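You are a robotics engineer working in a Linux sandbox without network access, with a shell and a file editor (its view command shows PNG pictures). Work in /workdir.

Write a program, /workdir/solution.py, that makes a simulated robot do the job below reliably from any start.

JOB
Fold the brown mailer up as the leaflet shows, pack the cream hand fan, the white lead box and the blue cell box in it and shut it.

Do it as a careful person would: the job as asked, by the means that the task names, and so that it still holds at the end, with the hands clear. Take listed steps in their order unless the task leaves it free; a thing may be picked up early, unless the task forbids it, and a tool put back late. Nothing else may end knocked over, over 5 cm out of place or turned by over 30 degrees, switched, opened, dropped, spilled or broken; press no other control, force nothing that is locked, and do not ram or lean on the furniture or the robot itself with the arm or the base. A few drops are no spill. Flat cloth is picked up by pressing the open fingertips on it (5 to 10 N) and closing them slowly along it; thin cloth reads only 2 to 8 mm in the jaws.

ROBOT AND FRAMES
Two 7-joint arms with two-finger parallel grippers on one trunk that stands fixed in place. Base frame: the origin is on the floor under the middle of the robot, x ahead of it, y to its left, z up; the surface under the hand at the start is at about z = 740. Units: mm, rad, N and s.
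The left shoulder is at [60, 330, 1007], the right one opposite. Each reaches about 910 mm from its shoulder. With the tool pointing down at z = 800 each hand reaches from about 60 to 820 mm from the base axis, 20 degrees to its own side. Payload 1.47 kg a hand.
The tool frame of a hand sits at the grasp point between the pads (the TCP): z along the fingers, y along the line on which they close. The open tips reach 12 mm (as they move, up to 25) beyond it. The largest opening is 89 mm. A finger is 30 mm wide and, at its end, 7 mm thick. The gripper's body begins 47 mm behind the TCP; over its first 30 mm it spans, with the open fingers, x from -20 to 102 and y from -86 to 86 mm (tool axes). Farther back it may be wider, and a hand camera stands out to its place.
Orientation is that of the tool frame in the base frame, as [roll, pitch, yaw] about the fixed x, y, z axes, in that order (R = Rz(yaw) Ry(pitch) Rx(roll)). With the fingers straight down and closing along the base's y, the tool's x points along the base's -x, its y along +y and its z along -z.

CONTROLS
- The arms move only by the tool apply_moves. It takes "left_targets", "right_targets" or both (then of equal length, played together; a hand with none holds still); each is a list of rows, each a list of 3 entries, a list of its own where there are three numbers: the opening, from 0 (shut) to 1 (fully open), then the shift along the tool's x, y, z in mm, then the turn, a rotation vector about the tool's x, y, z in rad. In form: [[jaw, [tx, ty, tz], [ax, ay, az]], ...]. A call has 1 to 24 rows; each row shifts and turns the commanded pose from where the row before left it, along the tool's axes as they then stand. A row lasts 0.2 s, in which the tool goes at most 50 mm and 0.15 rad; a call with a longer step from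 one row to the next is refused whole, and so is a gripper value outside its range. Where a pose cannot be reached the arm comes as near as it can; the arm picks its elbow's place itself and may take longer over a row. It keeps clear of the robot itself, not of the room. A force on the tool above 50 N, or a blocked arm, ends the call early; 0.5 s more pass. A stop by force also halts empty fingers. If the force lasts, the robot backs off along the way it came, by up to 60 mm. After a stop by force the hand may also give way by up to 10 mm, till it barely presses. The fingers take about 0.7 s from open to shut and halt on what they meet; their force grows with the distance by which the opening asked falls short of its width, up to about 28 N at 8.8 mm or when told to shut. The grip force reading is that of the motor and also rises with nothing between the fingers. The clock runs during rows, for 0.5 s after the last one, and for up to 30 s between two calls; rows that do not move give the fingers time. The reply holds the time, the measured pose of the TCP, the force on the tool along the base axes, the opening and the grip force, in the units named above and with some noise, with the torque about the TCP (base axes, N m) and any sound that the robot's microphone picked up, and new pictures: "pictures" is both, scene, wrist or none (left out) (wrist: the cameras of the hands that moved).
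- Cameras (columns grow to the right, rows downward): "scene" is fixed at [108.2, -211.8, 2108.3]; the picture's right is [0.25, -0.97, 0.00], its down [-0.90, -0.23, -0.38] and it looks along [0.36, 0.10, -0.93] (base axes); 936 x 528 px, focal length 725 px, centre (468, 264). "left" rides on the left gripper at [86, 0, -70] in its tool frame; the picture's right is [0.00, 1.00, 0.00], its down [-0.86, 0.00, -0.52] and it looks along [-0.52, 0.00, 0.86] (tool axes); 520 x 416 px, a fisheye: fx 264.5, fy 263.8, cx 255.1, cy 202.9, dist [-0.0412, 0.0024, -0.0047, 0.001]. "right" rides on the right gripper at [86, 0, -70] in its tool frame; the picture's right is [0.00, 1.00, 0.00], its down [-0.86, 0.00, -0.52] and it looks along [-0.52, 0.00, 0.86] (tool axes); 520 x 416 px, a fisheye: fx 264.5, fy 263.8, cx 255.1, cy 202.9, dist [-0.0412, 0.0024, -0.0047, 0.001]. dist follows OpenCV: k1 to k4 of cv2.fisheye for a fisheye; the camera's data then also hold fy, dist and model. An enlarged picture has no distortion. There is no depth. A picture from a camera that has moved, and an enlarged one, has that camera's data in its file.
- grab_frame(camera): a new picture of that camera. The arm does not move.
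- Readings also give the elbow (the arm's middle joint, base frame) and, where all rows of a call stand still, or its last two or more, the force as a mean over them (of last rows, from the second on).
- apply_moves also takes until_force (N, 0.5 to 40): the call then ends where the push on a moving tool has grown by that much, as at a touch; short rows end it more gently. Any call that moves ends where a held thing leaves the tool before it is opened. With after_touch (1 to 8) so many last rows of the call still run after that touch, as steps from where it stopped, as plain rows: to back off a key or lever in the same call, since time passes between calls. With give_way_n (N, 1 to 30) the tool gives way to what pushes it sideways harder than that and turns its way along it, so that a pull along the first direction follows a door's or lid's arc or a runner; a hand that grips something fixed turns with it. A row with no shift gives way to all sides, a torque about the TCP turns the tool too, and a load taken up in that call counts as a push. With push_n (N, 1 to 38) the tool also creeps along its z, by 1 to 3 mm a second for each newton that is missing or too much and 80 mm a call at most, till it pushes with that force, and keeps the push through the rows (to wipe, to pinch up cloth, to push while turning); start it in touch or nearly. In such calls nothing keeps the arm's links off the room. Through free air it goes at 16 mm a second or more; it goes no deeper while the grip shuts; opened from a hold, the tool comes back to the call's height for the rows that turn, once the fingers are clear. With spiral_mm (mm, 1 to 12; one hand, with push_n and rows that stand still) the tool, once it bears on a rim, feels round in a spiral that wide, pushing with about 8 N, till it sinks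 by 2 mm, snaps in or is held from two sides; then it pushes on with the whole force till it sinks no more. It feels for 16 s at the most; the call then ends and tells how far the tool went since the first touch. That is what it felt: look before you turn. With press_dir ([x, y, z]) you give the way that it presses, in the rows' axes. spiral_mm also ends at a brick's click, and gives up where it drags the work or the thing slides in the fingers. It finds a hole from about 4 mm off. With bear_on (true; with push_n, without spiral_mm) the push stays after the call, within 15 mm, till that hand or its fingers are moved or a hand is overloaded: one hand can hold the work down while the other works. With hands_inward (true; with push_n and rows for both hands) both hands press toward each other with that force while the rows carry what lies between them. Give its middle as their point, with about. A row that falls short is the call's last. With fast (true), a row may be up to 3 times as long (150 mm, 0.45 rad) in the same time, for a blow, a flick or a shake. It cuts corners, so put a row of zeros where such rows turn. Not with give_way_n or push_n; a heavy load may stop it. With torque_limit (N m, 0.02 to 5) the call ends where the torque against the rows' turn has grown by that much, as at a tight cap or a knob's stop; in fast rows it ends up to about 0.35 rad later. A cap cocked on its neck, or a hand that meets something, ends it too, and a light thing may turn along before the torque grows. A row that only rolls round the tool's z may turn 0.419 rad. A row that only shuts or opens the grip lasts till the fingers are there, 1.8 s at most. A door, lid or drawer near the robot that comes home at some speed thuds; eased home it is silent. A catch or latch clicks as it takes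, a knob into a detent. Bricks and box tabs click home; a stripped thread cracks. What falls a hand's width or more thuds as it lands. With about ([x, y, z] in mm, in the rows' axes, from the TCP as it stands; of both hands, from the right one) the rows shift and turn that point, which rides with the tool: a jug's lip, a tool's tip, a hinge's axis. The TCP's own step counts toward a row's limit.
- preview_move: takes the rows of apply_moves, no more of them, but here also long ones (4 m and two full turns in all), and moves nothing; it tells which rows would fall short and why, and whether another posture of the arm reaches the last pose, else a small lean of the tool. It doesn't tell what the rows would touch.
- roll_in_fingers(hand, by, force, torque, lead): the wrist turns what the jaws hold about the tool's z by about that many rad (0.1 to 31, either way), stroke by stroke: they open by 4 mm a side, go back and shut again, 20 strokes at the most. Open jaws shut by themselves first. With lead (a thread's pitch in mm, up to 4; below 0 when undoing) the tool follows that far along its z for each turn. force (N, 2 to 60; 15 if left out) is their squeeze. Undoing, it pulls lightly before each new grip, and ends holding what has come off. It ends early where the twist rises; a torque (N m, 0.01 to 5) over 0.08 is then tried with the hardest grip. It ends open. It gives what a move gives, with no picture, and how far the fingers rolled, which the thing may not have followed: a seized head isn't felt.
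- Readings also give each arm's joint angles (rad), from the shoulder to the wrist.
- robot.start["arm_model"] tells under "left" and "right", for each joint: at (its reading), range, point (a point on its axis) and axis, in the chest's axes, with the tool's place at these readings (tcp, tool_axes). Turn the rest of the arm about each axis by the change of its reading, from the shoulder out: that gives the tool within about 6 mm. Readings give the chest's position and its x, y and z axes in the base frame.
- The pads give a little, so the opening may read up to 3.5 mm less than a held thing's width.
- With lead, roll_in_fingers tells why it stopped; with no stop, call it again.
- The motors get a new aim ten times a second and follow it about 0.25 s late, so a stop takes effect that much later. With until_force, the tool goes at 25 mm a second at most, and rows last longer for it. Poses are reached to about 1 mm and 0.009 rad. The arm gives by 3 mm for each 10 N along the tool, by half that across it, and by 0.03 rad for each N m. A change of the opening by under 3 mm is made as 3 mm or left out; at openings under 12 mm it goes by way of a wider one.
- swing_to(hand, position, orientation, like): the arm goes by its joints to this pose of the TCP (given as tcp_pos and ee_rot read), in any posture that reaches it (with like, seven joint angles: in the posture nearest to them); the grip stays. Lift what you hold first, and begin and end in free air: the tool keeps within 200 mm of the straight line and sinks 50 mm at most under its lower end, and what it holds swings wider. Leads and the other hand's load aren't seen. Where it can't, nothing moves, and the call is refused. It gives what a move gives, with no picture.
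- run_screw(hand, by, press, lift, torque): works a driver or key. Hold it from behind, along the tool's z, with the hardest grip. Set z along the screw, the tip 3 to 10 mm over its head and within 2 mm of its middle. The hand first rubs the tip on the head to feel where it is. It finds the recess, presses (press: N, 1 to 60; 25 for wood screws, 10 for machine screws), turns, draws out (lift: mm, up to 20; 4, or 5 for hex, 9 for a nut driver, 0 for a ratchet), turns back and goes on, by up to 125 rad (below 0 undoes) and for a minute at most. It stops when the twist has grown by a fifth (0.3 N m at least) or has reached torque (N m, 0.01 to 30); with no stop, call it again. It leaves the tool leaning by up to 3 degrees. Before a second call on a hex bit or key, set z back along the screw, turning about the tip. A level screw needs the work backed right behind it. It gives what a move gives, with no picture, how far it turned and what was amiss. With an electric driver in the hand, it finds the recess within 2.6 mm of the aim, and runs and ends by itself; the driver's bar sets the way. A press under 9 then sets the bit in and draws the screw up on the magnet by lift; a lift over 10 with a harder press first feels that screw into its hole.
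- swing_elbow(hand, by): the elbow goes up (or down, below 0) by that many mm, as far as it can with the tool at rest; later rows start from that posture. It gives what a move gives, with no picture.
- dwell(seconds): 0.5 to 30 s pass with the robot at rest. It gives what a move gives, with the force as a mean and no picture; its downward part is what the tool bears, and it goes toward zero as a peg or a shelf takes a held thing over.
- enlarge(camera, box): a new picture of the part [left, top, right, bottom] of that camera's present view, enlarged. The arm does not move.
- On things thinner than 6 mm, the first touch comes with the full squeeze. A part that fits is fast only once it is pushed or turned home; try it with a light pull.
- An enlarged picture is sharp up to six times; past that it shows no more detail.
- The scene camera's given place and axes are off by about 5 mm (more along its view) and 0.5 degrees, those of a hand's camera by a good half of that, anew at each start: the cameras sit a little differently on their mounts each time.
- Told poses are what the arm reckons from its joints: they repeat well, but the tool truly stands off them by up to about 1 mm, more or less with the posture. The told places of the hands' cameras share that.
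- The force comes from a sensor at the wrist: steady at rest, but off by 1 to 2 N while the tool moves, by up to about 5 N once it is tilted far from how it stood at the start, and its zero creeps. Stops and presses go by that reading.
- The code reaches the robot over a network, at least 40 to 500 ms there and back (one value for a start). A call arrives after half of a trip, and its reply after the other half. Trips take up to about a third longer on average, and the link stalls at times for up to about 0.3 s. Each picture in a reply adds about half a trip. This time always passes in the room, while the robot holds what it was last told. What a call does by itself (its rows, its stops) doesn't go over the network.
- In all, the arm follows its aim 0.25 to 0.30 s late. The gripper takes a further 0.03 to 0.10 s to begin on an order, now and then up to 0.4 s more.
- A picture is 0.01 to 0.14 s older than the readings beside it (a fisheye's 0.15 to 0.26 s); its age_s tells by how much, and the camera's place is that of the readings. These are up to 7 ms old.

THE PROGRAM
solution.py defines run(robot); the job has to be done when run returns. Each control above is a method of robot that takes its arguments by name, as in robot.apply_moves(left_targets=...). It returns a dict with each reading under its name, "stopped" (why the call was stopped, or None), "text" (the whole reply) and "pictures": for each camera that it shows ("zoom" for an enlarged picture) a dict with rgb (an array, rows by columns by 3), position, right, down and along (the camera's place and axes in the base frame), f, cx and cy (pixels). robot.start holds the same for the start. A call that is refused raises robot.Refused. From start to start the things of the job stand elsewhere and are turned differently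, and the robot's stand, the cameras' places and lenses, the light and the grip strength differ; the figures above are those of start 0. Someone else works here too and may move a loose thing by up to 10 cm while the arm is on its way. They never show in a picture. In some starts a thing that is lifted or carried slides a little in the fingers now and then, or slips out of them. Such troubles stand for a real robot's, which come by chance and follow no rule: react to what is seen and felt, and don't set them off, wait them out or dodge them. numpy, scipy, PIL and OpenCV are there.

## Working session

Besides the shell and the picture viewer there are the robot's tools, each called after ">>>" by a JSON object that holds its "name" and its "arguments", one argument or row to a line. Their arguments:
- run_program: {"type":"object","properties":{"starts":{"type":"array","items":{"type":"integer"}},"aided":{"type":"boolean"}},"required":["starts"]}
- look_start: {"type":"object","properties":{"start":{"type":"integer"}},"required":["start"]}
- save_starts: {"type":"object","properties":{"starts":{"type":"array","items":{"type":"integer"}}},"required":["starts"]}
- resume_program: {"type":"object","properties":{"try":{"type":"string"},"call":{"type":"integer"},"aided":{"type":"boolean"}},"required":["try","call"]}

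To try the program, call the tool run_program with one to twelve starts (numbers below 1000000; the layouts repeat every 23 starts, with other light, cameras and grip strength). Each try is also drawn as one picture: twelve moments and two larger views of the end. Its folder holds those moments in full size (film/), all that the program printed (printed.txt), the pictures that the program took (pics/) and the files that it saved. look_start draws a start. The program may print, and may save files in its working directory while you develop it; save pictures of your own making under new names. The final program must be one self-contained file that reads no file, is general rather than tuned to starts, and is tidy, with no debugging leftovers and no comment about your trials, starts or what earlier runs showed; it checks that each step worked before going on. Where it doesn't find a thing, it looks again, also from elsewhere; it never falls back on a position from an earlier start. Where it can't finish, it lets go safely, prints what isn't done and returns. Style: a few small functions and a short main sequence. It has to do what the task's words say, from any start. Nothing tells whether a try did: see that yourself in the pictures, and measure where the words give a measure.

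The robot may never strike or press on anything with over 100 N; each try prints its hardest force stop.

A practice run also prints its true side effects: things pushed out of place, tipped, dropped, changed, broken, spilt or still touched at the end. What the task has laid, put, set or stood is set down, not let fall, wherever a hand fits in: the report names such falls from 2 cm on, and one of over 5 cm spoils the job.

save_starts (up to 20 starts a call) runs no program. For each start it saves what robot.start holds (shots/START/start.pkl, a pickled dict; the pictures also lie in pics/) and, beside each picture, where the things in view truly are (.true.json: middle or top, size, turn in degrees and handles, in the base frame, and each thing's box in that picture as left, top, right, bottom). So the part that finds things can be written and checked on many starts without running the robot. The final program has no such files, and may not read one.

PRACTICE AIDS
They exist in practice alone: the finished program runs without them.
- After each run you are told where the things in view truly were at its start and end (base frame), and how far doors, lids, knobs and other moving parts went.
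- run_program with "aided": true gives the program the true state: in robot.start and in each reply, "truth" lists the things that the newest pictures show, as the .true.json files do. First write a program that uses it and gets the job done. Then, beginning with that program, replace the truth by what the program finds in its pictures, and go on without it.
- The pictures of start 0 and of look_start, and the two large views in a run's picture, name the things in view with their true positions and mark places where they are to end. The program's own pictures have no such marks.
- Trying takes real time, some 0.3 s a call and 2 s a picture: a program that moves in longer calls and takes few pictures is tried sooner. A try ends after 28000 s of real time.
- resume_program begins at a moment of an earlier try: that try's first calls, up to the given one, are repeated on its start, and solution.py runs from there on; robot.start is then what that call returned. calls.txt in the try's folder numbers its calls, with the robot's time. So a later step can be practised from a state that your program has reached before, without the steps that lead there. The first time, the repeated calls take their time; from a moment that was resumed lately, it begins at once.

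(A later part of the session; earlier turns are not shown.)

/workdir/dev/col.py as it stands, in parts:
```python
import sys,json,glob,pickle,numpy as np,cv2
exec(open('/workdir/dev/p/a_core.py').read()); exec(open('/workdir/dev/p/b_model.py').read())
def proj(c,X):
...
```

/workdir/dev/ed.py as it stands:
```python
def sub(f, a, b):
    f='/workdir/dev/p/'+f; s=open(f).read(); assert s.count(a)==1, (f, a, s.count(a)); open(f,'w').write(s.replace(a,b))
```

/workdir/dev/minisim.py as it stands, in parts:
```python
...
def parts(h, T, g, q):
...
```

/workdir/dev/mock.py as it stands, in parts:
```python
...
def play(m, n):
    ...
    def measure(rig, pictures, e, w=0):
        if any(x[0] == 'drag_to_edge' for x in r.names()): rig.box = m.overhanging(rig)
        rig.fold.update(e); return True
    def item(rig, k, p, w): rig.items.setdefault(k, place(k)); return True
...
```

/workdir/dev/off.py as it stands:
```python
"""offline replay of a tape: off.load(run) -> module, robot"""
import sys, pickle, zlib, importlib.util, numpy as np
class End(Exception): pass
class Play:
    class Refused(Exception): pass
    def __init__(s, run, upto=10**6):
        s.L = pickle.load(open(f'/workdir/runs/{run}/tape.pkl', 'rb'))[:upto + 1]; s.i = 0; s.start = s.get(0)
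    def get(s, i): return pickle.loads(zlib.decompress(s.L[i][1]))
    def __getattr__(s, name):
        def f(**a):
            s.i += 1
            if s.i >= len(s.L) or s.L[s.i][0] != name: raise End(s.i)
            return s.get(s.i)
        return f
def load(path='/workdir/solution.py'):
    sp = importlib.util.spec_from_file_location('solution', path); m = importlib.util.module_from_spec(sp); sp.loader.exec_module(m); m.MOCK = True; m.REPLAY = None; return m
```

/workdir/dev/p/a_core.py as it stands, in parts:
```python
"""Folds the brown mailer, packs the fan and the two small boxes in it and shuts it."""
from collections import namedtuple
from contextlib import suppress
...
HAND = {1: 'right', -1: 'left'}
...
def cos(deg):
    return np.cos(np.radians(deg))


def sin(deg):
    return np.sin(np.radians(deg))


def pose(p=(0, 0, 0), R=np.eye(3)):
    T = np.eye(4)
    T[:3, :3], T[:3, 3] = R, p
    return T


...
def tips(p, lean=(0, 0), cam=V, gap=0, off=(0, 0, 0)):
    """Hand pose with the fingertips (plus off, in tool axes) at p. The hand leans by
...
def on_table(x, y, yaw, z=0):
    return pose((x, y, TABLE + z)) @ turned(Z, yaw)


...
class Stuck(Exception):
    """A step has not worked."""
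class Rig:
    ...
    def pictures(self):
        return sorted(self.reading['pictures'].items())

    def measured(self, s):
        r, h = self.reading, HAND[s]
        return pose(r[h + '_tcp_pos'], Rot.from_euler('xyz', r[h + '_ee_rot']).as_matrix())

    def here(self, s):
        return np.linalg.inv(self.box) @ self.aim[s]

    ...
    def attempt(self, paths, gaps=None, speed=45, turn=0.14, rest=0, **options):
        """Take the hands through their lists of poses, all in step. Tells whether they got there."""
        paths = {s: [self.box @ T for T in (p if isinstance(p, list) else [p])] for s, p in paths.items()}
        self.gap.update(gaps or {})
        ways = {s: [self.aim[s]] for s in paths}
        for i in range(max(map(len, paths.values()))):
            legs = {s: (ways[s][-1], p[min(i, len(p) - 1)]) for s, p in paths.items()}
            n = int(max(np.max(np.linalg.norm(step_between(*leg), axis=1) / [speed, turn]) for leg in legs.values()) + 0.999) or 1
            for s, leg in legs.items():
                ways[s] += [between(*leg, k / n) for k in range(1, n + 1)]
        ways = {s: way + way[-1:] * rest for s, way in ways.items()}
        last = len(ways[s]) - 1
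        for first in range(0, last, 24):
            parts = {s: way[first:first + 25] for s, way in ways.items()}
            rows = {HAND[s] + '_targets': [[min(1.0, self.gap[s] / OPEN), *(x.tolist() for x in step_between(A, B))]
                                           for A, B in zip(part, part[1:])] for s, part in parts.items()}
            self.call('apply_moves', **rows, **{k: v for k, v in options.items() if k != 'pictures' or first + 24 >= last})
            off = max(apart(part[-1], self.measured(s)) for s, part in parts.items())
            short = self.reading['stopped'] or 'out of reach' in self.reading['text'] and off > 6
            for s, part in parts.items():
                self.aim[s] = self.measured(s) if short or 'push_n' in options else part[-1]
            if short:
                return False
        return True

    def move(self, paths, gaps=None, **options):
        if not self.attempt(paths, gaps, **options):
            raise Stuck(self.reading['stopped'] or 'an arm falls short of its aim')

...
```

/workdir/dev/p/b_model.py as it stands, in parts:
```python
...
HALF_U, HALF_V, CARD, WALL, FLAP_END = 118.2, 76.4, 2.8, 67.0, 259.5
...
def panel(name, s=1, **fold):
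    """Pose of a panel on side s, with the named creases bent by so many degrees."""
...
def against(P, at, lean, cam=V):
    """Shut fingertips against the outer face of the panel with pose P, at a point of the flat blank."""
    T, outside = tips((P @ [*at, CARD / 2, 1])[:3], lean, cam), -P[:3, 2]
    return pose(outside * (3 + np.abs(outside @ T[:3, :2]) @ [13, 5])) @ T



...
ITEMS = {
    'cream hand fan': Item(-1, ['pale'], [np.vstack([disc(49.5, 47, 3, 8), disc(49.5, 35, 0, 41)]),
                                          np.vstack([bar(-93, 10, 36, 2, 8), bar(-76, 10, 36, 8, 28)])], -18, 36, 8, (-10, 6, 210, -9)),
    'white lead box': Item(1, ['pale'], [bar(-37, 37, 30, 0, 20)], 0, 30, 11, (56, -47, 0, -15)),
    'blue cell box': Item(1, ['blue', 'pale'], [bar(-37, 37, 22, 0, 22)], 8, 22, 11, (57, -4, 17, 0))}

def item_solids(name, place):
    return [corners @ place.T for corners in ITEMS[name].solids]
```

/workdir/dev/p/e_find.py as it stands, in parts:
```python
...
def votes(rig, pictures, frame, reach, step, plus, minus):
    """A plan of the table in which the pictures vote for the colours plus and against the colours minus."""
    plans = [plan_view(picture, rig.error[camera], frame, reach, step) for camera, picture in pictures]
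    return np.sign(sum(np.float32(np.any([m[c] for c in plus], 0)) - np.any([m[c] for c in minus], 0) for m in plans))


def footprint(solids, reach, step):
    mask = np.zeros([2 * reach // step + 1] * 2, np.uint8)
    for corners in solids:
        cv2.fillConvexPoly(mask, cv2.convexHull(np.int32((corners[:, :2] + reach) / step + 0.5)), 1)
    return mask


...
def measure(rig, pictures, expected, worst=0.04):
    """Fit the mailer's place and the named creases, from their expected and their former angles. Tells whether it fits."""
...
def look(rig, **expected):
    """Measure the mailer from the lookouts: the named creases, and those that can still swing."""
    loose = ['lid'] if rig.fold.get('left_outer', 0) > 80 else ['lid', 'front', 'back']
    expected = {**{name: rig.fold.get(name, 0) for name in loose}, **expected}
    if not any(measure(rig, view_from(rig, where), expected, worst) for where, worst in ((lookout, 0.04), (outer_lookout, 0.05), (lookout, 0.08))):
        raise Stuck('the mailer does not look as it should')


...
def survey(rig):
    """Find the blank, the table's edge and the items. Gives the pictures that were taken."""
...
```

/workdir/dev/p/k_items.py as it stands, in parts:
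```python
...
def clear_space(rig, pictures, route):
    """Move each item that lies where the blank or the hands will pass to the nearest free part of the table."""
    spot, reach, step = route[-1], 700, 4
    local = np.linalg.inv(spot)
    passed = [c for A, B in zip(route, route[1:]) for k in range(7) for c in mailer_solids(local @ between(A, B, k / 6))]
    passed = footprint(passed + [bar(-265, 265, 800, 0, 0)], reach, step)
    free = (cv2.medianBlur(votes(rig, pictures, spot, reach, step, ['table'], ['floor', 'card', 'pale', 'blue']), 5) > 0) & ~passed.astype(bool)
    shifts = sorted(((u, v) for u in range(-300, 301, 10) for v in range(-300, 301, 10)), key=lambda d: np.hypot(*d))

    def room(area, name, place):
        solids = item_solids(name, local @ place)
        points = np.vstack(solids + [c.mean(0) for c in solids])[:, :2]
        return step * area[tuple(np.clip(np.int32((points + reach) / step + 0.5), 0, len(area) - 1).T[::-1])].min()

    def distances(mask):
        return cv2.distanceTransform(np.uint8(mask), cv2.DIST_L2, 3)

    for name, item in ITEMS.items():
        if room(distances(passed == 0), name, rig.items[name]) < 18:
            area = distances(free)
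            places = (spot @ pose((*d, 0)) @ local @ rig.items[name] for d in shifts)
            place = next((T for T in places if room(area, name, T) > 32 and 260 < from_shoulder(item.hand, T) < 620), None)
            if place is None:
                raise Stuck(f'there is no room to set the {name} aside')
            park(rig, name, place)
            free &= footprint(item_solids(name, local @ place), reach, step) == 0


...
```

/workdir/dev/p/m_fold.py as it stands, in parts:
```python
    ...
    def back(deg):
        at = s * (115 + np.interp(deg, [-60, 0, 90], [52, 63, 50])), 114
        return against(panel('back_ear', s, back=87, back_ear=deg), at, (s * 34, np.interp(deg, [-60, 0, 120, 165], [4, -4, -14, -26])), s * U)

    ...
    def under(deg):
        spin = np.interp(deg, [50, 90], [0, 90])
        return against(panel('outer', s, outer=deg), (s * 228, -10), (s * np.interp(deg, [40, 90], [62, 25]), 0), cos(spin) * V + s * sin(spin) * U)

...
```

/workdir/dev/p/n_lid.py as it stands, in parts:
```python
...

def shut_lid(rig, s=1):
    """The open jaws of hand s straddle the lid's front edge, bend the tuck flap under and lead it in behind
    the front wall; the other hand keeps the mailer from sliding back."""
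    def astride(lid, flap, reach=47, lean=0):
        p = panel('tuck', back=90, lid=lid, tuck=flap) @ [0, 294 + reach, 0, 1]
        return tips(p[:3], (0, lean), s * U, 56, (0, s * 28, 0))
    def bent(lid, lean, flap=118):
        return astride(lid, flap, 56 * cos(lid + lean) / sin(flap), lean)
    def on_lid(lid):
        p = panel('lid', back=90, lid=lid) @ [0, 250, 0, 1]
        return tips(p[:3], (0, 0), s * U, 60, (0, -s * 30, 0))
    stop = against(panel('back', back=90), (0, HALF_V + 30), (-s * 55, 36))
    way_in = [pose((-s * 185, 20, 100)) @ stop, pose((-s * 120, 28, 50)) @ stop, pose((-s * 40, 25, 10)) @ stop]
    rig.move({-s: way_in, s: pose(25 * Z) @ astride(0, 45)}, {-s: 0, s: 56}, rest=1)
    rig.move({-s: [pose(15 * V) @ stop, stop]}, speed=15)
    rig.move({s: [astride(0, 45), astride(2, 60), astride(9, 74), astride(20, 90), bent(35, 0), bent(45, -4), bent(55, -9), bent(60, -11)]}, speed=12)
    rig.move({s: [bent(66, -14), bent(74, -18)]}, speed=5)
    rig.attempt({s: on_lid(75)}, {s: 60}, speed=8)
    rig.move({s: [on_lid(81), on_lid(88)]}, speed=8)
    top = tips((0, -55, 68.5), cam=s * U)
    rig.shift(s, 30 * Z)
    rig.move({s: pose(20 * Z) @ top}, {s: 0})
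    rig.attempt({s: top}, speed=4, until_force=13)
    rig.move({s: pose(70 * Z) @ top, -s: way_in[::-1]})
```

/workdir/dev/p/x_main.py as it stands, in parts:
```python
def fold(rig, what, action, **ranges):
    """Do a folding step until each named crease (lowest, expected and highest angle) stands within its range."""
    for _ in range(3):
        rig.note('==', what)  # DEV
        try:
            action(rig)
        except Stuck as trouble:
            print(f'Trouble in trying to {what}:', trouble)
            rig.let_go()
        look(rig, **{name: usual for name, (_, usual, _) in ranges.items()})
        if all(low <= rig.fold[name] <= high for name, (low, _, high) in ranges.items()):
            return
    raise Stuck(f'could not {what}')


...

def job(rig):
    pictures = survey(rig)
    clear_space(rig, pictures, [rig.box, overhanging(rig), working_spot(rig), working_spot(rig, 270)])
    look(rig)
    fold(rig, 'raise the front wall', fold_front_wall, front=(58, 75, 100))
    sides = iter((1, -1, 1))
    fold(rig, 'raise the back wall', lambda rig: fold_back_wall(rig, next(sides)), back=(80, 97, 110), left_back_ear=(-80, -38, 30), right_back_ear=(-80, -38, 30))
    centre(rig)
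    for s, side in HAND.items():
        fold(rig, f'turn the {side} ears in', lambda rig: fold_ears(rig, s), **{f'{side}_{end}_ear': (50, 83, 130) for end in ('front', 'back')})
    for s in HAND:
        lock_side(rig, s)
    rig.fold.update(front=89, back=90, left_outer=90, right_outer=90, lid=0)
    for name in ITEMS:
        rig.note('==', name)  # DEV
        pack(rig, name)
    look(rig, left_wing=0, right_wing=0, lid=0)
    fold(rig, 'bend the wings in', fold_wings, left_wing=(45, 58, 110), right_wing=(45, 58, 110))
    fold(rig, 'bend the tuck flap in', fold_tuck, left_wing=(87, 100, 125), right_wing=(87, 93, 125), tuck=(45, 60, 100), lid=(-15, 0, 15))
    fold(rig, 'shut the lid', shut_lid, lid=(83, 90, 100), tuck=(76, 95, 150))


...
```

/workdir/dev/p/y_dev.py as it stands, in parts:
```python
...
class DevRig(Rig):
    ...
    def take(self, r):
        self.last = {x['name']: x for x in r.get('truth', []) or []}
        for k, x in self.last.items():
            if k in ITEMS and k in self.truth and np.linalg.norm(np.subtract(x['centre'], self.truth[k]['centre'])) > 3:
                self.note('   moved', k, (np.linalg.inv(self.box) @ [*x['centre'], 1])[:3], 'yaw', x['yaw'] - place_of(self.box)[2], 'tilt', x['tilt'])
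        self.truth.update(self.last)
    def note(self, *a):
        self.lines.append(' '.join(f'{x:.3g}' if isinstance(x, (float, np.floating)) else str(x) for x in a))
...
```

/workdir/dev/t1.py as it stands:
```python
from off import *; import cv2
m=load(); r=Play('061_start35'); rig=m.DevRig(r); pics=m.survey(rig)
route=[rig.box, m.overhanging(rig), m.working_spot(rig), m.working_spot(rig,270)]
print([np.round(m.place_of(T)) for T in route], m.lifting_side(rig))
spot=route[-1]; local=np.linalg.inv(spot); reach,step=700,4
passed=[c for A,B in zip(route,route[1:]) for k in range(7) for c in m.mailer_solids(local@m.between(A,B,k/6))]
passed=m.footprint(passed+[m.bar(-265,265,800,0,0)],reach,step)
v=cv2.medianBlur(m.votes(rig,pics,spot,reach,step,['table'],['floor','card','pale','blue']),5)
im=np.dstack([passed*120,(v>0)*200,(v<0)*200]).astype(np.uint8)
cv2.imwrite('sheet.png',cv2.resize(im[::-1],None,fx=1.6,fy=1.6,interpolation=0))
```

View /workdir/dev/sheet.png

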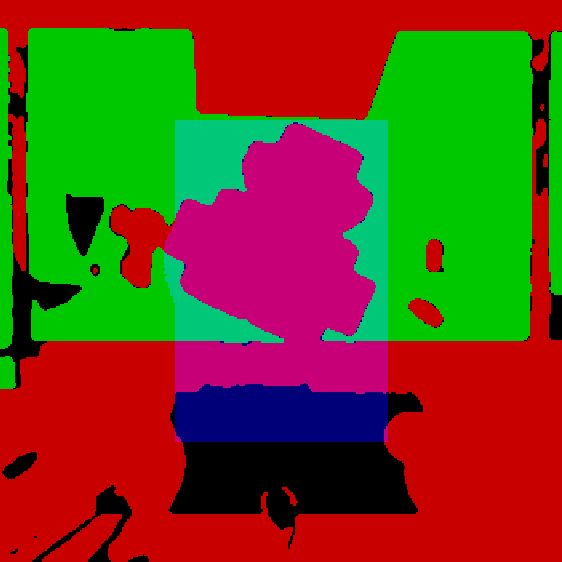

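```bash
cd /workdir/dev; python3 - <<'E'
from ed import sub
sub('k_items.py', '''    free = (cv2.medianBlur(votes(rig, pictures, spot, reach, step, ['table'], ['floor', 'card', 'pale', 'blue']), 5) > 0) & ~passed.astype(bool)
''', '''    bare = cv2.medianBlur(votes(rig, pictures, spot, reach, step, ['table'], []), 5) > 0
''')
sub('k_items.py', '''    for name, item in ITEMS.items():
        if room(distances(passed == 0), name, rig.items[name]) < 18:
            area = distances(free)
''', '''    def under(name):
        return cv2.dilate(footprint(item_solids(name, local @ rig.items[name]), reach, step), np.ones((7, 7))) > 0

    for name, item in ITEMS.items():
        bare |= under(name)
        if room(distances(passed == 0), name, rig.items[name]) < 18:
            area = distances(bare & (passed == 0) & ~np.any([under(other) for other in ITEMS if other != name], 0))
''')
sub('k_items.py', '''            free &= footprint(item_solids(name, local @ place), reach, step) == 0
''', '')
sub('b_model.py', "(-10, 6, 210, -9)", "(-9, 9, 210, -11)")
sub('b_model.py', "(56, -47, 0, -15)", "(48, -46, 0, -15)")
sub('b_model.py', "8, 22, 11, (57, -4, 17, 0)", "13, 22, 12, (52, -3, 18, 0)")
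sub('a_core.py', '''            for s, part in parts.items():
                self.aim[s] = self.measured(s) if short or 'push_n' in options else part[-1]
            if short:
''', '''            for s, part in parts.items():
                self.aim[s] = self.measured(s) if short or 'push_n' in options else part[-1]
            slipped = re.search(r'row (\\d+) \\((\\w+) hand\\): the held thing left', self.reading['stopped'] or '')
            if slipped and any(self.gap[s] and HAND[s] == slipped[2] for s in HAND):  # open fingers have only brushed something
                ways = {s: [np.linalg.inv(self.box) @ T for T in way[first + int(slipped[1]):]] for s, way in ways.items()}
                return self.attempt(ways, None, speed, turn, **options)
            if short:
''')
sub('a_core.py', "from collections import namedtuple", "import re\nfrom collections import namedtuple")
s=open('p/n_lid.py').read(); a=s.index('def shut_lid')
s=s[:a]+'''def lead_flap_in(rig, s):
    """The open jaws of hand s straddle the lid's front edge, bend the tuck flap under and lead it in behind
    the front wall; the other hand keeps the mailer from sliding back."""
    def astride(lid, flap, reach=47, lean=0):
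        p = panel('tuck', back=90, lid=lid, tuck=flap) @ [0, 294 + reach, 0, 1]
        return tips(p[:3], (0, lean), s * U, 56, (0, s * 28, 0))
    def bent(lid, lean, flap=118):
        return astride(lid, flap, 56 * cos(lid + lean) / sin(flap), lean)
    def on_lid(lid):
        p = panel('lid', back=90, lid=lid) @ [0, 250, 0, 1]
        return tips(p[:3], (0, 0), s * U, 60, (0, -s * 30, 0))
    stop = against(panel('back', back=90), (0, HALF_V + 30), (-s * 55, 36))
    way_in = [pose((-s * 185, 20, 100)) @ stop, pose((-s * 120, 28, 50)) @ stop, pose((-s * 40, 25, 10)) @ stop]
    rig.move({-s: way_in, s: pose(25 * Z) @ astride(0, 45)}, {-s: 0, s: 56}, rest=1)
    rig.move({-s: [pose(15 * V) @ stop, stop]}, speed=15)
    rig.move({s: [astride(0, 45), astride(2, 60), astride(9, 74), astride(20, 90), bent(35, 0), bent(45, -4), bent(55, -9), bent(60, -11)]}, speed=12)
    rig.move({s: [bent(66, -14), bent(74, -18)]}, speed=5)
    rig.move({s: [on_lid(75)]}, {s: 60}, speed=5)
    rig.move({s: [on_lid(81), on_lid(88)]}, speed=8)
    rig.move({s: pose(45 * Z) @ rig.here(s), -s: way_in[::-1]})


def shut_lid(rig, s=1):
    """Lead the tuck flap in, unless it is in already, and press the lid home."""
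    if rig.fold['lid'] < 65:
        lead_flap_in(rig, s)
    top = tips((0, -48, 67.5), cam=s * U)
    rig.move({s: pose(50 * Z) @ top}, {s: 0})
    rig.attempt({s: top}, speed=5, until_force=18)
    rig.note('lid top', rig.here(s)[2, 3] - top[2, 3])  # DEV
    rig.move({s: pose(70 * Z) @ top})
'''
open('p/n_lid.py','w').write(s)
sub('x_main.py', "lid=(83, 90, 100), tuck=(76, 95, 150))", "lid=(85, 78, 100), tuck=(76, 95, 150))")
sub('x_main.py', "(lowest, expected and highest angle)", "(lowest angle, first guess, highest angle)")
E
./mk; python3 t1.py >/dev/null; cat > t2.py <<'E'
from off import *; import re, glob
m=load()
for run in ['061_start34','061_start28','061_start37','061_start39','057_start9','057_start0','057_start10']:
    r=Play(run); rig=m.DevRig(r); m.survey(rig)
    log=open(f'/workdir/runs/{run}/log.txt').read().split('\n'); k=max(i for i,l in enumerate(log) if l.startswith('LOOK'))
    j=max(i for i,l in enumerate(log[:k]) if l.startswith('LOOK')); n=int(log[k-1].split()[0])
    rig.box=m.on_table(*map(float,re.search(r'\[(.*?)\]',log[j])[1].split())); rig.reading=r.get(n); rig.take(rig.reading); rig.lines=[]
    rig.fold=dict(front=89,back=90,lid=0,tuck=55,**{f'{h}_{k}':v for h in ('left','right') for k,v in dict(outer=90,top=87,inner=93,front_ear=90,back_ear=90,wing=97).items()})
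    for g in (70,78):
        old=rig.box,dict(rig.fold); m.measure(rig,rig.pictures(),dict(lid=g,tuck=95)); rig.box,rig.fold=old; print(run,g,rig.lines[-1][25:95])
E
python3 t2.py
```

```text
061_start34 70 moved [  0.9 -12.5  -0.5] miss 0.006 seen 0.98 l=81 t=95 | true d=[-0.
061_start34 78 moved [  1.  -12.5  -0.5] miss 0.005 seen 0.98 l=81 t=95 | true d=[-0.
061_start28 70 moved [  0.9 -11.6  -0.1] miss 0.005 seen 0.98 l=86 t=95 | true d=[-0.
061_start28 78 moved [  1.2 -11.6  -0.1] miss 0.005 seen 0.98 l=86 t=95 | true d=[-0.
061_start37 70 moved [  1.5 -11.8   0.5] miss 0.009 seen 0.98 l=86 t=95 | true d=[-1.
061_start37 78 moved [  1.6 -11.9   0.5] miss 0.009 seen 0.98 l=87 t=95 | true d=[-1.
061_start39 70 moved [  1.  -12.8   0.2] miss 0.006 seen 0.99 l=86 t=95 | true d=[-0.
061_start39 78 moved [  1.2 -12.8   0.2] miss 0.006 seen 0.99 l=86 t=95 | true d=[-0.
057_start9 70 moved [  0.7 -12.1   0.8] miss 0.011 seen 0.99 l=86 t=95 | true d=[-0.
057_start9 78 moved [  0.7 -12.1   0.8] miss 0.022 seen 0.99 l=82 t=96 | true d=[-0.
057_start0 70 moved [ 0.2 -8.5  0.7] miss 0.007 seen 0.99 l=87 t=95 | true d=[-0.3 -
057_start0 78 moved [ 0.3 -8.4  0.6] miss 0.007 seen 0.99 l=86 t=95 | true d=[-0.4 -
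057_start10 70 moved [  0.8 -12.    0.8] miss 0.008 seen 0.99 l=85 t=95 | true d=[-0.
057_start10 78 moved [  0.9 -12.    0.8] miss 0.007 seen 0.99 l=86 t=102 | true d=[-1
```

```bash
cd /workdir/dev; python3 - <<'E'
from ed import sub
s=open('p/n_lid.py').read(); a=s.index('def shut_lid')
s=s[:a]+'''def press_lid(rig, s=1):
    """Press the lid home. Tells whether it went down level with the walls."""
    top = tips((0, -48, 67.5), cam=s * U)
    rig.move({s: [pose((s * 40, 0, 90)) @ top, pose(40 * Z) @ top]}, {s: 0})
    rig.attempt({s: pose(-4 * Z) @ top}, speed=5, until_force=18)
    height = rig.measured(s)[2, 3] - (rig.box @ top)[2, 3]
    rig.note('lid top', height)  # DEV
    rig.move({s: pose(70 * Z) @ top})
    return height < 6
'''
open('p/n_lid.py','w').write(s)
sub('n_lid.py', "def lead_flap_in(rig, s):", "def lead_flap_in(rig, s=1):")
sub('n_lid.py', '''    rig.move({-s: way_in, s: pose(25 * Z) @ astride(0, 45)}, {-s: 0, s: 56}, rest=1)
''', '''    first = np.clip(rig.fold['lid'], 0, 35)
    bend = [astride(first + more, flap) for more, flap in ((0, 45), (2, 60), (9, 74), (20, 90))]
    bend += [bent(lid, lean) for lid, lean in ((35, 0), (45, -4), (55, -9), (60, -11)) if lid > first + 24]
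    rig.move({-s: way_in, s: pose(25 * Z) @ bend[0]}, {-s: 0, s: 56}, rest=1)
''')
sub('n_lid.py', '''    rig.move({s: [astride(0, 45), astride(2, 60), astride(9, 74), astride(20, 90), bent(35, 0), bent(45, -4), bent(55, -9), bent(60, -11)]}, speed=12)
''', '''    rig.move({s: bend}, speed=12)
''')
sub('n_lid.py', "{s: [on_lid(75)]}", "{s: on_lid(75)}")
sub('x_main.py', '''    fold(rig, 'shut the lid', shut_lid, lid=(85, 78, 100), tuck=(76, 95, 150))
''', '''    shut(rig)
''')
sub('x_main.py', '''def job(rig):''', '''def shut(rig):
    fold(rig, 'lead the tuck flap in', lead_flap_in, lid=(70, 78, 100), tuck=(76, 95, 150))
    for _ in range(3):
        level = press_lid(rig)
        look(rig, lid=80)
        if level and rig.fold['lid'] > 81:
            return
    raise Stuck('the lid does not stay down')


def job(rig):''')
E
./mk; sed -i "s/rig.fold.update(e); return True/rig.fold.update({**e, **({'lid': 88} if e.get('lid', 0) > 70 else {})}); return True/" mock.py; python3 mock.py 12 11 19 20 21 22 | cut -c1-300
```

```text
12 300 455s 253 calls 0 parked {'carry:591 l J7': 6, 'carry:592 l J7': 6, 'carry:596 l J7': 1, 'pack:654 l J7': 5, 'pack:657 l J7': 2} 
11 300 473s 263 calls 1 parked {'carry:591 l J7': 6, 'carry:592 l J7': 6, 'carry:596 l J7': 1, 'pack:654 l J7': 5, 'pack:657 l J7': 2} 
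19 350 468s 262 calls 1 parked {'pick:566 r straight': 3, 'pick:570 r straight': 3, 'pick:571 r straight': 6, 'pick:575 r straight': 1, 'carry:589 r straight': 2, 'carry:591 l J7': 6, 'carry:592 l J7': 6, 'carry:596 l J7': 1, 'pack:654 l J7': 5, 'pack:657 l J7': 2} 
20 300 471s 263 calls 1 parked {'carry:591 l J7': 6, 'carry:592 l J7': 6, 'carry:596 l J7': 1, 'pack:654 l J7': 5, 'pack:657 l J7': 2} 
21 300 472s 263 calls 1 parked {'carry:591 l J7': 6, 'carry:592 l J7': 6, 'carry:596 l J7': 1, 'pack:654 l J7': 5, 'pack:657 l J7': 2} 
22 300 494s 273 calls 1 parked {'drag_to_edge:700 r straight': 1, 'drag_to_edge:701 r straight': 10, 'carry:591 l J7': 6, 'carry:592 l J7': 6, 'carry:596 l J7': 1, 'pack:654 l J7': 5, 'pack:657 l J7': 2} 
```

>>> {"name": "run_program", "arguments": {
  "starts": [34,35,42,43,44,45],
  "aided": true
}}

```text
start 34: the program ran to its end; ended at 714 s after 280 calls; force stops 0; side effects: none; picture: runs/063_start34/film.png
truly, at the start (base frame, mm): brown mailer middle [477.0, -23.0, 741.0], turned -93.0 degrees; cream hand fan middle [625.0, 345.0, 761.0], turned -114.0 degrees; brown mailer inside top [481.0, -23.0, 743.0], turned -93.0 degrees; white lead box middle [497.0, -381.0, 750.0], turned 171.0 degrees; blue cell box middle [651.0, -290.0, 751.0], turned 18.0 degrees; brown mailer left outer wall middle [485.0, 130.0, 741.0], turned to 0.0 degrees (shut 90.0, open 0.0); brown mailer left wall top middle [487.0, 167.0, 741.0], turned to 0.0 degrees (shut 90.0, open 0.0); brown mailer left front ear middle [376.0, 133.0, 741.0], turned to -0.0 degrees (shut 90.0, open 0.0); brown mailer left inner wall middle [489.0, 204.0, 741.0], turned to 0.0 degrees (shut 90.0, open 0.0); brown mailer left back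 ear middle [594.0, 121.0, 741.0], turned to 0.0 degrees (shut 90.0, open 0.0); brown mailer front wall middle [367.0, -17.0, 741.0], turned to 0.0 degrees (shut 90.0, open 0.0); brown mailer back wall middle [588.0, -29.0, 741.0], turned to -0.0 degrees (shut 90.0, open 0.0); brown mailer right inner wall middle [465.0, -249.0, 741.0], turned to 0.0 degrees (shut 90.0, open 0.0); brown mailer right wall top middle [467.0, -212.0, 741.0], turned to 0.0 degrees (shut 90.0, open 0.0); brown mailer right front ear middle [360.0, -167.0, 741.0], turned to -0.0 degrees (shut 90.0, open 0.0); brown mailer right outer wall middle [469.0, -175.0, 741.0], turned to 0.0 degrees (shut 90.0, open 0.0)
truly, at the end (base frame, mm): brown mailer middle [460.0, 1.0, 741.0], turned -89.0 degrees; brown mailer left wall top middle [459.0, 116.0, 810.0], turned to 87.1 degrees (shut 90.0, open 0.0); brown mailer right wall top middle [462.0, -114.0, 810.0], turned to 87.1 degrees (shut 90.0, open 0.0); brown mailer right lid wing middle [461.0, -104.0, 784.0], turned to 94.3 degrees (shut 90.0, open 0.0); brown mailer left lid wing middle [458.0, 104.0, 785.0], turned to 100.3 degrees (shut 90.0, open 0.0); brown mailer left outer wall middle [458.0, 120.0, 776.0], turned to 89.6 degrees (shut 90.0, open 0.0); brown mailer right outer wall middle [462.0, -117.0, 776.0], turned to 89.6 degrees (shut 90.0, open 0.0); brown mailer left inner wall middle [459.0, 113.0, 776.0], turned to 92.3 degrees (shut 90.0, open 0.0); brown mailer right inner wall middle [462.0, -110.0, 776.0], turned to 92.3 degrees (shut 90.0, open 0.0); brown mailer lid middle [462.0, 1.0, 810.0], turned to 89.4 degrees (shut 90.0, open 0.0); brown mailer tuck flap middle [387.0, 0.0, 780.0], turned to 90.1 degrees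 (shut 90.0, open 0.0); brown mailer front wall middle [383.0, 0.0, 775.0], turned to 89.3 degrees (shut 90.0, open 0.0); brown mailer back wall middle [537.0, 2.0, 776.0], turned to 90.0 degrees (shut 90.0, open 0.0)
truly, parts that move: brown mailer left outer wall turns from 90 (shut) to 0 (open) degrees: 0 at the start, -0.1 to 90.1 on the way, 89.6 at the end; brown mailer left wall top turns from 90 (shut) to 0 (open) degrees: 0 at the start, 0 to 99 on the way, 87.1 at the end; brown mailer left front ear turns from 90 (shut) to 0 (open) degrees: -0 at the start, -21.3 to 157.9 on the way, 89.6 at the end; brown mailer left inner wall turns from 90 (shut) to 0 (open) degrees: 0 at the start, 0 to 107 on the way, 92.3 at the end; brown mailer left back ear turns from 90 (shut) to 0 (open) degrees: 0 at the start, -74.5 to 158.2 on the way, 89.7 at the end; brown mailer front wall turns from 90 (shut) to 0 (open) degrees: 0 at the start, 0 to 144.8 on the way, 89.3 at the end; brown mailer back wall turns from 90 (shut) to 0 (open) degrees: -0 at the start, -0 to 161.1 on the way, 90 at the end; brown mailer right inner wall turns from 90 (shut) to 0 (open) degrees: 0 at the start, 0 to 108.4 on the way, 92.3 at the end
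['== lead the tuck flap in'] 844s real

start 35: the program ran to its end; ended at 562 s after 256 calls; force stops 0; side effects: none; picture: runs/063_start35/film.png
truly, at the start (base frame, mm): brown mailer middle [484.0, 29.0, 741.0], turned -114.0 degrees; cream hand fan middle [530.0, 337.0, 761.0], turned -97.0 degrees; brown mailer inside top [488.0, 27.0, 743.0], turned -114.0 degrees; white lead box middle [371.0, -357.0, 750.0], turned 51.0 degrees; blue cell box middle [511.0, -378.0, 751.0], turned 177.0 degrees; brown mailer front wall middle [383.0, 74.0, 741.0], turned to 0.0 degrees (shut 90.0, open 0.0); brown mailer left front ear middle [446.0, 211.0, 741.0], turned to -0.0 degrees (shut 90.0, open 0.0); brown mailer left outer wall middle [547.0, 168.0, 741.0], turned to 0.0 degrees (shut 90.0, open 0.0); brown mailer left wall top middle [562.0, 202.0, 741.0], turned to 0.0 degrees (shut 90.0, open 0.0); brown mailer back wall middle [585.0, -17.0, 741.0], turned to -0.0 degrees (shut 90.0, open 0.0); brown mailer left inner wall middle [577.0, 236.0, 741.0], turned to 0.0 degrees (shut 90.0, open 0.0); brown mailer left back ear middle [645.0, 121.0, 741.0], turned to 0.0 degrees (shut 90.0, open 0.0); brown mailer right front ear middle [323.0, -62.0, 741.0], turned to -0.0 degrees (shut 90.0, open 0.0); brown mailer right outer wall middle [421.0, -110.0, 741.0], turned to 0.0 degrees (shut 90.0, open 0.0); brown mailer right inner wall middle [390.0, -178.0, 741.0], turned to 0.0 degrees (shut 90.0, open 0.0); brown mailer right wall top middle [406.0, -144.0, 741.0], turned to 0.0 degrees (shut 90.0, open 0.0)
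truly, at the end (base frame, mm): brown mailer middle [449.0, 5.0, 741.0], turned -89.0 degrees; brown mailer left wall top middle [447.0, 120.0, 810.0], turned to 87.5 degrees (shut 90.0, open 0.0); brown mailer right wall top middle [450.0, -111.0, 810.0], turned to 85.7 degrees (shut 90.0, open 0.0); brown mailer left outer wall middle [447.0, 123.0, 776.0], turned to 89.6 degrees (shut 90.0, open 0.0); brown mailer right lid wing middle [449.0, -101.0, 782.0], turned to 92.9 degrees (shut 90.0, open 0.0); brown mailer right outer wall middle [450.0, -114.0, 776.0], turned to 89.6 degrees (shut 90.0, open 0.0); brown mailer left lid wing middle [446.0, 107.0, 782.0], turned to 100.2 degrees (shut 90.0, open 0.0); brown mailer left inner wall middle [447.0, 116.0, 776.0], turned to 91.8 degrees (shut 90.0, open 0.0); brown mailer right inner wall middle [450.0, -107.0, 776.0], turned to 93.7 degrees (shut 90.0, open 0.0); brown mailer lid middle [449.0, 5.0, 808.0], turned to 90.4 degrees (shut 90.0, open 0.0); brown mailer tuck flap middle [375.0, 4.0, 775.0], turned to 89.3 degrees (shut 90.0, open 0.0); brown mailer front wall middle [372.0, 4.0, 775.0], turned to 89.2 degrees (shut 90.0, open 0.0); brown mailer back wall middle [524.0, 6.0, 776.0], turned to 91.0 degrees (shut 90.0, open 0.0)
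truly, parts that move: brown mailer front wall turns from 90 (shut) to 0 (open) degrees: 0 at the start, 0 to 142.7 on the way, 89.2 at the end; brown mailer left front ear turns from 90 (shut) to 0 (open) degrees: -0 at the start, -16.1 to 158.1 on the way, 89.6 at the end; brown mailer left outer wall turns from 90 (shut) to 0 (open) degrees: 0 at the start, -0.1 to 90 on the way, 89.6 at the end; brown mailer left wall top turns from 90 (shut) to 0 (open) degrees: 0 at the start, 0 to 98.8 on the way, 87.5 at the end; brown mailer back wall turns from 90 (shut) to 0 (open) degrees: -0 at the start, -0.2 to 161.2 on the way, 91 at the end; brown mailer left inner wall turns from 90 (shut) to 0 (open) degrees: 0 at the start, 0 to 108.3 on the way, 91.8 at the end; brown mailer left back ear turns from 90 (shut) to 0 (open) degrees: 0 at the start, -74.9 to 157.1 on the way, 89.7 at the end; brown mailer right front ear turns from 90 (shut) to 0 (open) degrees: -0 at the start, -16.1 to 158.5 on the way, 89.6 at the end
['== lead the tuck flap in'] 720s real

start 42: the program ran to its end; ended at 484 s after 208 calls; force stops 3, the hardest at 64 N; side effects: none; picture: runs/063_start42/film.png
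truly, at the start (base frame, mm): brown mailer middle [505.0, -117.0, 741.0], turned -77.0 degrees; cream hand fan middle [553.0, 300.0, 761.0], turned -57.0 degrees; brown mailer inside top [509.0, -116.0, 743.0], turned -77.0 degrees; white lead box middle [466.0, -455.0, 750.0], turned 144.0 degrees; blue cell box middle [761.0, -303.0, 751.0], turned -65.0 degrees; brown mailer left inner wall middle [454.0, 104.0, 741.0], turned to 0.0 degrees (shut 90.0, open 0.0); brown mailer left wall top middle [462.0, 68.0, 741.0], turned to 0.0 degrees (shut 90.0, open 0.0); brown mailer left outer wall middle [471.0, 31.0, 741.0], turned to 0.0 degrees (shut 90.0, open 0.0); brown mailer left front ear middle [365.0, 4.0, 741.0], turned to -0.0 degrees (shut 90.0, open 0.0); brown mailer left back ear middle [578.0, 53.0, 741.0], turned to 0.0 degrees (shut 90.0, open 0.0); brown mailer right front ear middle [432.0, -288.0, 741.0], turned to -0.0 degrees (shut 90.0, open 0.0); brown mailer front wall middle [397.0, -142.0, 741.0], turned to 0.0 degrees (shut 90.0, open 0.0); brown mailer right outer wall middle [539.0, -266.0, 741.0], turned to 0.0 degrees (shut 90.0, open 0.0); brown mailer right wall top middle [548.0, -302.0, 741.0], turned to 0.0 degrees (shut 90.0, open 0.0); brown mailer left lid wing middle [691.0, 62.0, 741.0], turned to 0.0 degrees (shut 90.0, open 0.0); brown mailer right inner wall middle [556.0, -338.0, 741.0], turned to 0.0 degrees (shut 90.0, open 0.0)
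truly, at the end (base frame, mm): brown mailer middle [475.0, 17.0, 741.0], turned -95.0 degrees; cream hand fan middle [503.0, 368.0, 761.0], turned -57.0 degrees; brown mailer inside top [479.0, 16.0, 743.0], turned -95.0 degrees; white lead box middle [466.0, -455.0, 750.0], turned 144.0 degrees; blue cell box middle [671.0, -422.0, 751.0], turned -64.0 degrees; brown mailer tuck flap middle [559.0, 9.0, 990.0], turned to -0.0 degrees (shut 90.0, open 0.0); brown mailer right lid wing middle [541.0, -122.0, 887.0], turned to 8.8 degrees (shut 90.0, open 0.0); brown mailer left lid wing middle [567.0, 142.0, 887.0], turned to 1.2 degrees (shut 90.0, open 0.0); brown mailer right inner wall middle [462.0, -132.0, 827.0], turned to 52.6 degrees (shut 90.0, open 0.0); brown mailer lid middle [556.0, 10.0, 884.0], turned to 0.0 degrees (shut 90.0, open 0.0); brown mailer right wall top middle [461.0, -148.0, 796.0], turned to 20.0 degrees (shut 90.0, open 0.0); brown mailer right front ear middle [413.0, -98.0, 782.0], turned to 82.4 degrees (shut 90.0, open 0.0); brown mailer left front ear middle [433.0, 141.0, 782.0], turned to 81.4 degrees (shut 90.0, open 0.0); brown mailer right back ear middle [507.0, -104.0, 775.0], turned to 85.9 degrees (shut 90.0, open 0.0); brown mailer right outer wall middle [463.0, -124.0, 767.0], turned to 48.4 degrees (shut 90.0, open 0.0); brown mailer left back ear middle [528.0, 132.0, 775.0], turned to 82.3 degrees (shut 90.0, open 0.0)
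truly, parts that move: brown mailer left inner wall turns from 90 (shut) to 0 (open) degrees: 0 at the start, 0 to 4.1 on the way, 1 at the end; brown mailer left wall top turns from 90 (shut) to 0 (open) degrees: 0 at the start, 0 to 4.6 on the way, 1.8 at the end; brown mailer left outer wall turns from 90 (shut) to 0 (open) degrees: 0 at the start, -0.1 to 6.9 on the way, -0 at the end; brown mailer left front ear turns from 90 (shut) to 0 (open) degrees: -0 at the start, -16.3 to 157.7 on the way, 81.4 at the end; brown mailer left back ear turns from 90 (shut) to 0 (open) degrees: 0 at the start, -74 to 157.5 on the way, 82.3 at the end; brown mailer right front ear turns from 90 (shut) to 0 (open) degrees: -0 at the start, -16.3 to 158.6 on the way, 82.4 at the end; brown mailer front wall turns from 90 (shut) to 0 (open) degrees: 0 at the start, 0 to 142.7 on the way, 74.3 at the end; brown mailer right outer wall turns from 90 (shut) to 0 (open) degrees: 0 at the start, -0.1 to 88.7 on the way, 48.4 at the end
Trouble in trying to fold the right side: stopped in row 18 (right hand): the force on the tool passed its limit at 56 N (the readings are from after the stop); the commanded pose is now the measured one
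Trouble in trying to fold the right side: stopped in row 17 (right hand): the force on the tool passed its limit at 61 N (the readings are from after the stop); the commanded pose is now the measured one
Trouble in trying to fold the right side: stopped in row 18 (right hand): the force on the tool passed its limit at 64 N (the readings are from after the stop); the commanded pose is now the measured one
Not done: could not fold the right side
['== fold the right side'] 640s real

start 43: the program ran to its end; ended at 614 s after 280 calls; force stops 0; side effects: none; picture: runs/063_start43/film.png
truly, at the start (base frame, mm): brown mailer middle [421.0, -23.0, 741.0], turned -101.0 degrees; cream hand fan middle [519.0, 374.0, 761.0], turned -126.0 degrees; brown mailer inside top [425.0, -23.0, 743.0], turned -101.0 degrees; white lead box middle [361.0, -387.0, 750.0], turned -10.0 degrees; blue cell box middle [617.0, -298.0, 751.0], turned -32.0 degrees; brown mailer right back ear middle [500.0, -190.0, 741.0], turned to 0.0 degrees (shut 90.0, open 0.0); brown mailer right inner wall middle [378.0, -245.0, 741.0], turned to 0.0 degrees (shut 90.0, open 0.0); brown mailer right lid wing middle [614.0, -195.0, 741.0], turned to 0.0 degrees (shut 90.0, open 0.0); brown mailer left wall top middle [458.0, 164.0, 741.0], turned to 0.0 degrees (shut 90.0, open 0.0); brown mailer right wall top middle [385.0, -209.0, 741.0], turned to 0.0 degrees (shut 90.0, open 0.0); brown mailer left outer wall middle [451.0, 127.0, 741.0], turned to 0.0 degrees (shut 90.0, open 0.0); brown mailer left inner wall middle [465.0, 200.0, 741.0], turned to 0.0 degrees (shut 90.0, open 0.0); brown mailer right outer wall middle [392.0, -172.0, 741.0], turned to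 0.0 degrees (shut 90.0, open 0.0); brown mailer left front ear middle [343.0, 145.0, 741.0], turned to -0.0 degrees (shut 90.0, open 0.0); brown mailer left back ear middle [557.0, 104.0, 741.0], turned to 0.0 degrees (shut 90.0, open 0.0); brown mailer front wall middle [313.0, -1.0, 741.0], turned to 0.0 degrees (shut 90.0, open 0.0)
truly, at the end (base frame, mm): brown mailer right wall top middle [452.0, -114.0, 810.0], turned to 86.0 degrees (shut 90.0, open 0.0); brown mailer left wall top middle [456.0, 116.0, 810.0], turned to 86.0 degrees (shut 90.0, open 0.0); brown mailer right lid wing middle [451.0, -105.0, 782.0], turned to 93.0 degrees (shut 90.0, open 0.0); brown mailer right outer wall middle [452.0, -118.0, 776.0], turned to 89.6 degrees (shut 90.0, open 0.0); brown mailer left outer wall middle [456.0, 119.0, 776.0], turned to 89.6 degrees (shut 90.0, open 0.0); brown mailer left lid wing middle [455.0, 104.0, 782.0], turned to 98.3 degrees (shut 90.0, open 0.0); brown mailer right inner wall middle [452.0, -111.0, 776.0], turned to 93.4 degrees (shut 90.0, open 0.0); brown mailer left inner wall middle [456.0, 112.0, 776.0], turned to 93.4 degrees (shut 90.0, open 0.0); brown mailer lid middle [455.0, 1.0, 808.0], turned to 90.2 degrees (shut 90.0, open 0.0); brown mailer tuck flap middle [380.0, 2.0, 776.0], turned to 89.4 degrees (shut 90.0, open 0.0); brown mailer front wall middle [377.0, 2.0, 775.0], turned to 89.2 degrees (shut 90.0, open 0.0); brown mailer back wall middle [530.0, -1.0, 776.0], turned to 91.0 degrees (shut 90.0, open 0.0)
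truly, parts that move: brown mailer right back ear turns from 90 (shut) to 0 (open) degrees: 0 at the start, -73.8 to 162 on the way, 89.7 at the end; brown mailer right inner wall turns from 90 (shut) to 0 (open) degrees: 0 at the start, 0 to 108.5 on the way, 93.4 at the end; brown mailer right lid wing turns from 90 (shut) to 0 (open) degrees: 0 at the start, -0.1 to 172 on the way, 93 at the end; brown mailer left wall top turns from 90 (shut) to 0 (open) degrees: 0 at the start, 0 to 98.8 on the way, 86 at the end; brown mailer right wall top turns from 90 (shut) to 0 (open) degrees: 0 at the start, 0 to 98.6 on the way, 86 at the end; brown mailer left outer wall turns from 90 (shut) to 0 (open) degrees: 0 at the start, -0.2 to 90.1 on the way, 89.6 at the end; brown mailer left inner wall turns from 90 (shut) to 0 (open) degrees: 0 at the start, 0 to 108.1 on the way, 93.4 at the end; brown mailer right outer wall turns from 90 (shut) to 0 (open) degrees: 0 at the start, -0.1 to 90.1 on the way, 89.6 at the end
['== lead the tuck flap in'] 771s real

start 44: the program ran to its end; ended at 664 s after 281 calls; force stops 0; side effects: none; picture: runs/063_start44/film.png
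truly, at the start (base frame, mm): brown mailer middle [450.0, 19.0, 741.0], turned -84.0 degrees; cream hand fan middle [582.0, 312.0, 761.0], turned -103.0 degrees; brown mailer inside top [454.0, 19.0, 743.0], turned -84.0 degrees; white lead box middle [530.0, -434.0, 750.0], turned 23.0 degrees; blue cell box middle [555.0, -294.0, 751.0], turned 134.0 degrees; brown mailer right inner wall middle [472.0, -207.0, 741.0], turned to 0.0 degrees (shut 90.0, open 0.0); brown mailer left outer wall middle [435.0, 170.0, 741.0], turned to 0.0 degrees (shut 90.0, open 0.0); brown mailer left wall top middle [431.0, 207.0, 741.0], turned to 0.0 degrees (shut 90.0, open 0.0); brown mailer right wall top middle [468.0, -170.0, 741.0], turned to 0.0 degrees (shut 90.0, open 0.0); brown mailer left back ear middle [544.0, 178.0, 741.0], turned to 0.0 degrees (shut 90.0, open 0.0); brown mailer left inner wall middle [428.0, 244.0, 741.0], turned to 0.0 degrees (shut 90.0, open 0.0); brown mailer left front ear middle [326.0, 157.0, 741.0], turned to -0.0 degrees (shut 90.0, open 0.0); brown mailer right outer wall middle [465.0, -133.0, 741.0], turned to 0.0 degrees (shut 90.0, open 0.0); brown mailer back wall middle [560.0, 29.0, 741.0], turned to -0.0 degrees (shut 90.0, open 0.0); brown mailer front wall middle [340.0, 8.0, 741.0], turned to 0.0 degrees (shut 90.0, open 0.0); brown mailer right back ear middle [573.0, -120.0, 741.0], turned to 0.0 degrees (shut 90.0, open 0.0)
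truly, at the end (base frame, mm): brown mailer right wall top middle [444.0, -109.0, 810.0], turned to 86.7 degrees (shut 90.0, open 0.0); brown mailer left wall top middle [443.0, 121.0, 810.0], turned to 86.3 degrees (shut 90.0, open 0.0); brown mailer right lid wing middle [442.0, -100.0, 782.0], turned to 93.5 degrees (shut 90.0, open 0.0); brown mailer right outer wall middle [444.0, -113.0, 776.0], turned to 89.6 degrees (shut 90.0, open 0.0); brown mailer left outer wall middle [443.0, 124.0, 776.0], turned to 89.6 degrees (shut 90.0, open 0.0); brown mailer right inner wall middle [444.0, -106.0, 776.0], turned to 92.7 degrees (shut 90.0, open 0.0); brown mailer left lid wing middle [441.0, 108.0, 782.0], turned to 100.9 degrees (shut 90.0, open 0.0); brown mailer left inner wall middle [443.0, 117.0, 776.0], turned to 93.1 degrees (shut 90.0, open 0.0); brown mailer lid middle [444.0, 6.0, 808.0], turned to 90.4 degrees (shut 90.0, open 0.0); brown mailer front wall middle [366.0, 5.0, 775.0], turned to 89.2 degrees (shut 90.0, open 0.0); brown mailer back wall middle [519.0, 6.0, 776.0], turned to 91.0 degrees (shut 90.0, open 0.0)
truly, parts that move: brown mailer right inner wall turns from 90 (shut) to 0 (open) degrees: 0 at the start, 0 to 108.6 on the way, 92.7 at the end; brown mailer left outer wall turns from 90 (shut) to 0 (open) degrees: 0 at the start, -0.1 to 90.1 on the way, 89.6 at the end; brown mailer left wall top turns from 90 (shut) to 0 (open) degrees: 0 at the start, 0 to 98.9 on the way, 86.3 at the end; brown mailer right wall top turns from 90 (shut) to 0 (open) degrees: 0 at the start, 0 to 98.6 on the way, 86.7 at the end; brown mailer left back ear turns from 90 (shut) to 0 (open) degrees: 0 at the start, -74.4 to 156.7 on the way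, 89.7 at the end; brown mailer left inner wall turns from 90 (shut) to 0 (open) degrees: 0 at the start, 0 to 107.9 on the way, 93.1 at the end; brown mailer left front ear turns from 90 (shut) to 0 (open) degrees: -0 at the start, -17.5 to 158.6 on the way, 89.6 at the end; brown mailer right outer wall turns from 90 (shut) to 0 (open) degrees: 0 at the start, -0.1 to 90 on the way, 89.6 at the end
['== lead the tuck flap in'] 815s real

start 45: the program ran to its end; ended at 647 s after 287 calls; force stops 0; side effects: none; picture: runs/063_start45/film.png
truly, at the start (base frame, mm): brown mailer middle [473.0, 145.0, 741.0], turned -72.0 degrees; cream hand fan middle [453.0, 448.0, 761.0], turned -65.0 degrees; brown mailer inside top [476.0, 146.0, 743.0], turned -72.0 degrees; white lead box middle [426.0, -208.0, 750.0], turned -107.0 degrees; blue cell box middle [635.0, -188.0, 751.0], turned -41.0 degrees; brown mailer right front ear middle [415.0, -31.0, 741.0], turned to -0.0 degrees (shut 90.0, open 0.0); brown mailer right inner wall middle [542.0, -70.0, 741.0], turned to 0.0 degrees (shut 90.0, open 0.0); brown mailer right wall top middle [531.0, -35.0, 741.0], turned to 0.0 degrees (shut 90.0, open 0.0); brown mailer left wall top middle [414.0, 326.0, 741.0], turned to 0.0 degrees (shut 90.0, open 0.0); brown mailer left outer wall middle [426.0, 290.0, 741.0], turned to 0.0 degrees (shut 90.0, open 0.0); brown mailer right outer wall middle [520.0, 0.0, 741.0], turned to 0.0 degrees (shut 90.0, open 0.0); brown mailer left inner wall middle [403.0, 361.0, 741.0], turned to 0.0 degrees (shut 90.0, open 0.0); brown mailer left back ear middle [530.0, 321.0, 741.0], turned to 0.0 degrees (shut 90.0, open 0.0); brown mailer left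 front ear middle [322.0, 254.0, 741.0], turned to -0.0 degrees (shut 90.0, open 0.0); brown mailer right back ear middle [623.0, 36.0, 741.0], turned to 0.0 degrees (shut 90.0, open 0.0); brown mailer front wall middle [368.0, 111.0, 741.0], turned to 0.0 degrees (shut 90.0, open 0.0)
truly, at the end (base frame, mm): brown mailer right wall top middle [456.0, -115.0, 810.0], turned to 86.7 degrees (shut 90.0, open 0.0); brown mailer left wall top middle [458.0, 116.0, 810.0], turned to 85.7 degrees (shut 90.0, open 0.0); brown mailer right lid wing middle [454.0, -105.0, 782.0], turned to 93.1 degrees (shut 90.0, open 0.0); brown mailer right outer wall middle [456.0, -118.0, 776.0], turned to 89.6 degrees (shut 90.0, open 0.0); brown mailer left outer wall middle [458.0, 119.0, 776.0], turned to 89.6 degrees (shut 90.0, open 0.0); brown mailer left lid wing middle [456.0, 104.0, 782.0], turned to 97.1 degrees (shut 90.0, open 0.0); brown mailer right inner wall middle [456.0, -111.0, 776.0], turned to 92.7 degrees (shut 90.0, open 0.0); brown mailer left inner wall middle [458.0, 112.0, 776.0], turned to 93.7 degrees (shut 90.0, open 0.0); brown mailer lid middle [457.0, 1.0, 808.0], turned to 90.0 degrees (shut 90.0, open 0.0); brown mailer tuck flap middle [383.0, 1.0, 776.0], turned to 89.7 degrees (shut 90.0, open 0.0); brown mailer front wall middle [380.0, 1.0, 775.0], turned to 89.1 degrees (shut 90.0, open 0.0); brown mailer back wall middle [533.0, 0.0, 776.0], turned to 91.1 degrees (shut 90.0, open 0.0)
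truly, parts that move: brown mailer right front ear turns from 90 (shut) to 0 (open) degrees: -0 at the start, -20.3 to 160.3 on the way, 89.6 at the end; brown mailer right inner wall turns from 90 (shut) to 0 (open) degrees: 0 at the start, 0 to 108.8 on the way, 92.7 at the end; brown mailer right wall top turns from 90 (shut) to 0 (open) degrees: 0 at the start, 0 to 98.6 on the way, 86.7 at the end; brown mailer left wall top turns from 90 (shut) to 0 (open) degrees: 0 at the start, 0 to 98.9 on the way, 85.7 at the end; brown mailer left outer wall turns from 90 (shut) to 0 (open) degrees: 0 at the start, -0.1 to 90 on the way, 89.6 at the end; brown mailer right outer wall turns from 90 (shut) to 0 (open) degrees: 0 at the start, -0.1 to 90 on the way, 89.6 at the end; brown mailer left inner wall turns from 90 (shut) to 0 (open) degrees: 0 at the start, 0 to 107.3 on the way, 93.7 at the end; brown mailer left back ear turns from 90 (shut) to 0 (open) degrees: 0 at the start, -73 to 156.8 on the way, 89.7 at the end
['== lead the tuck flap in'] 805s real
```

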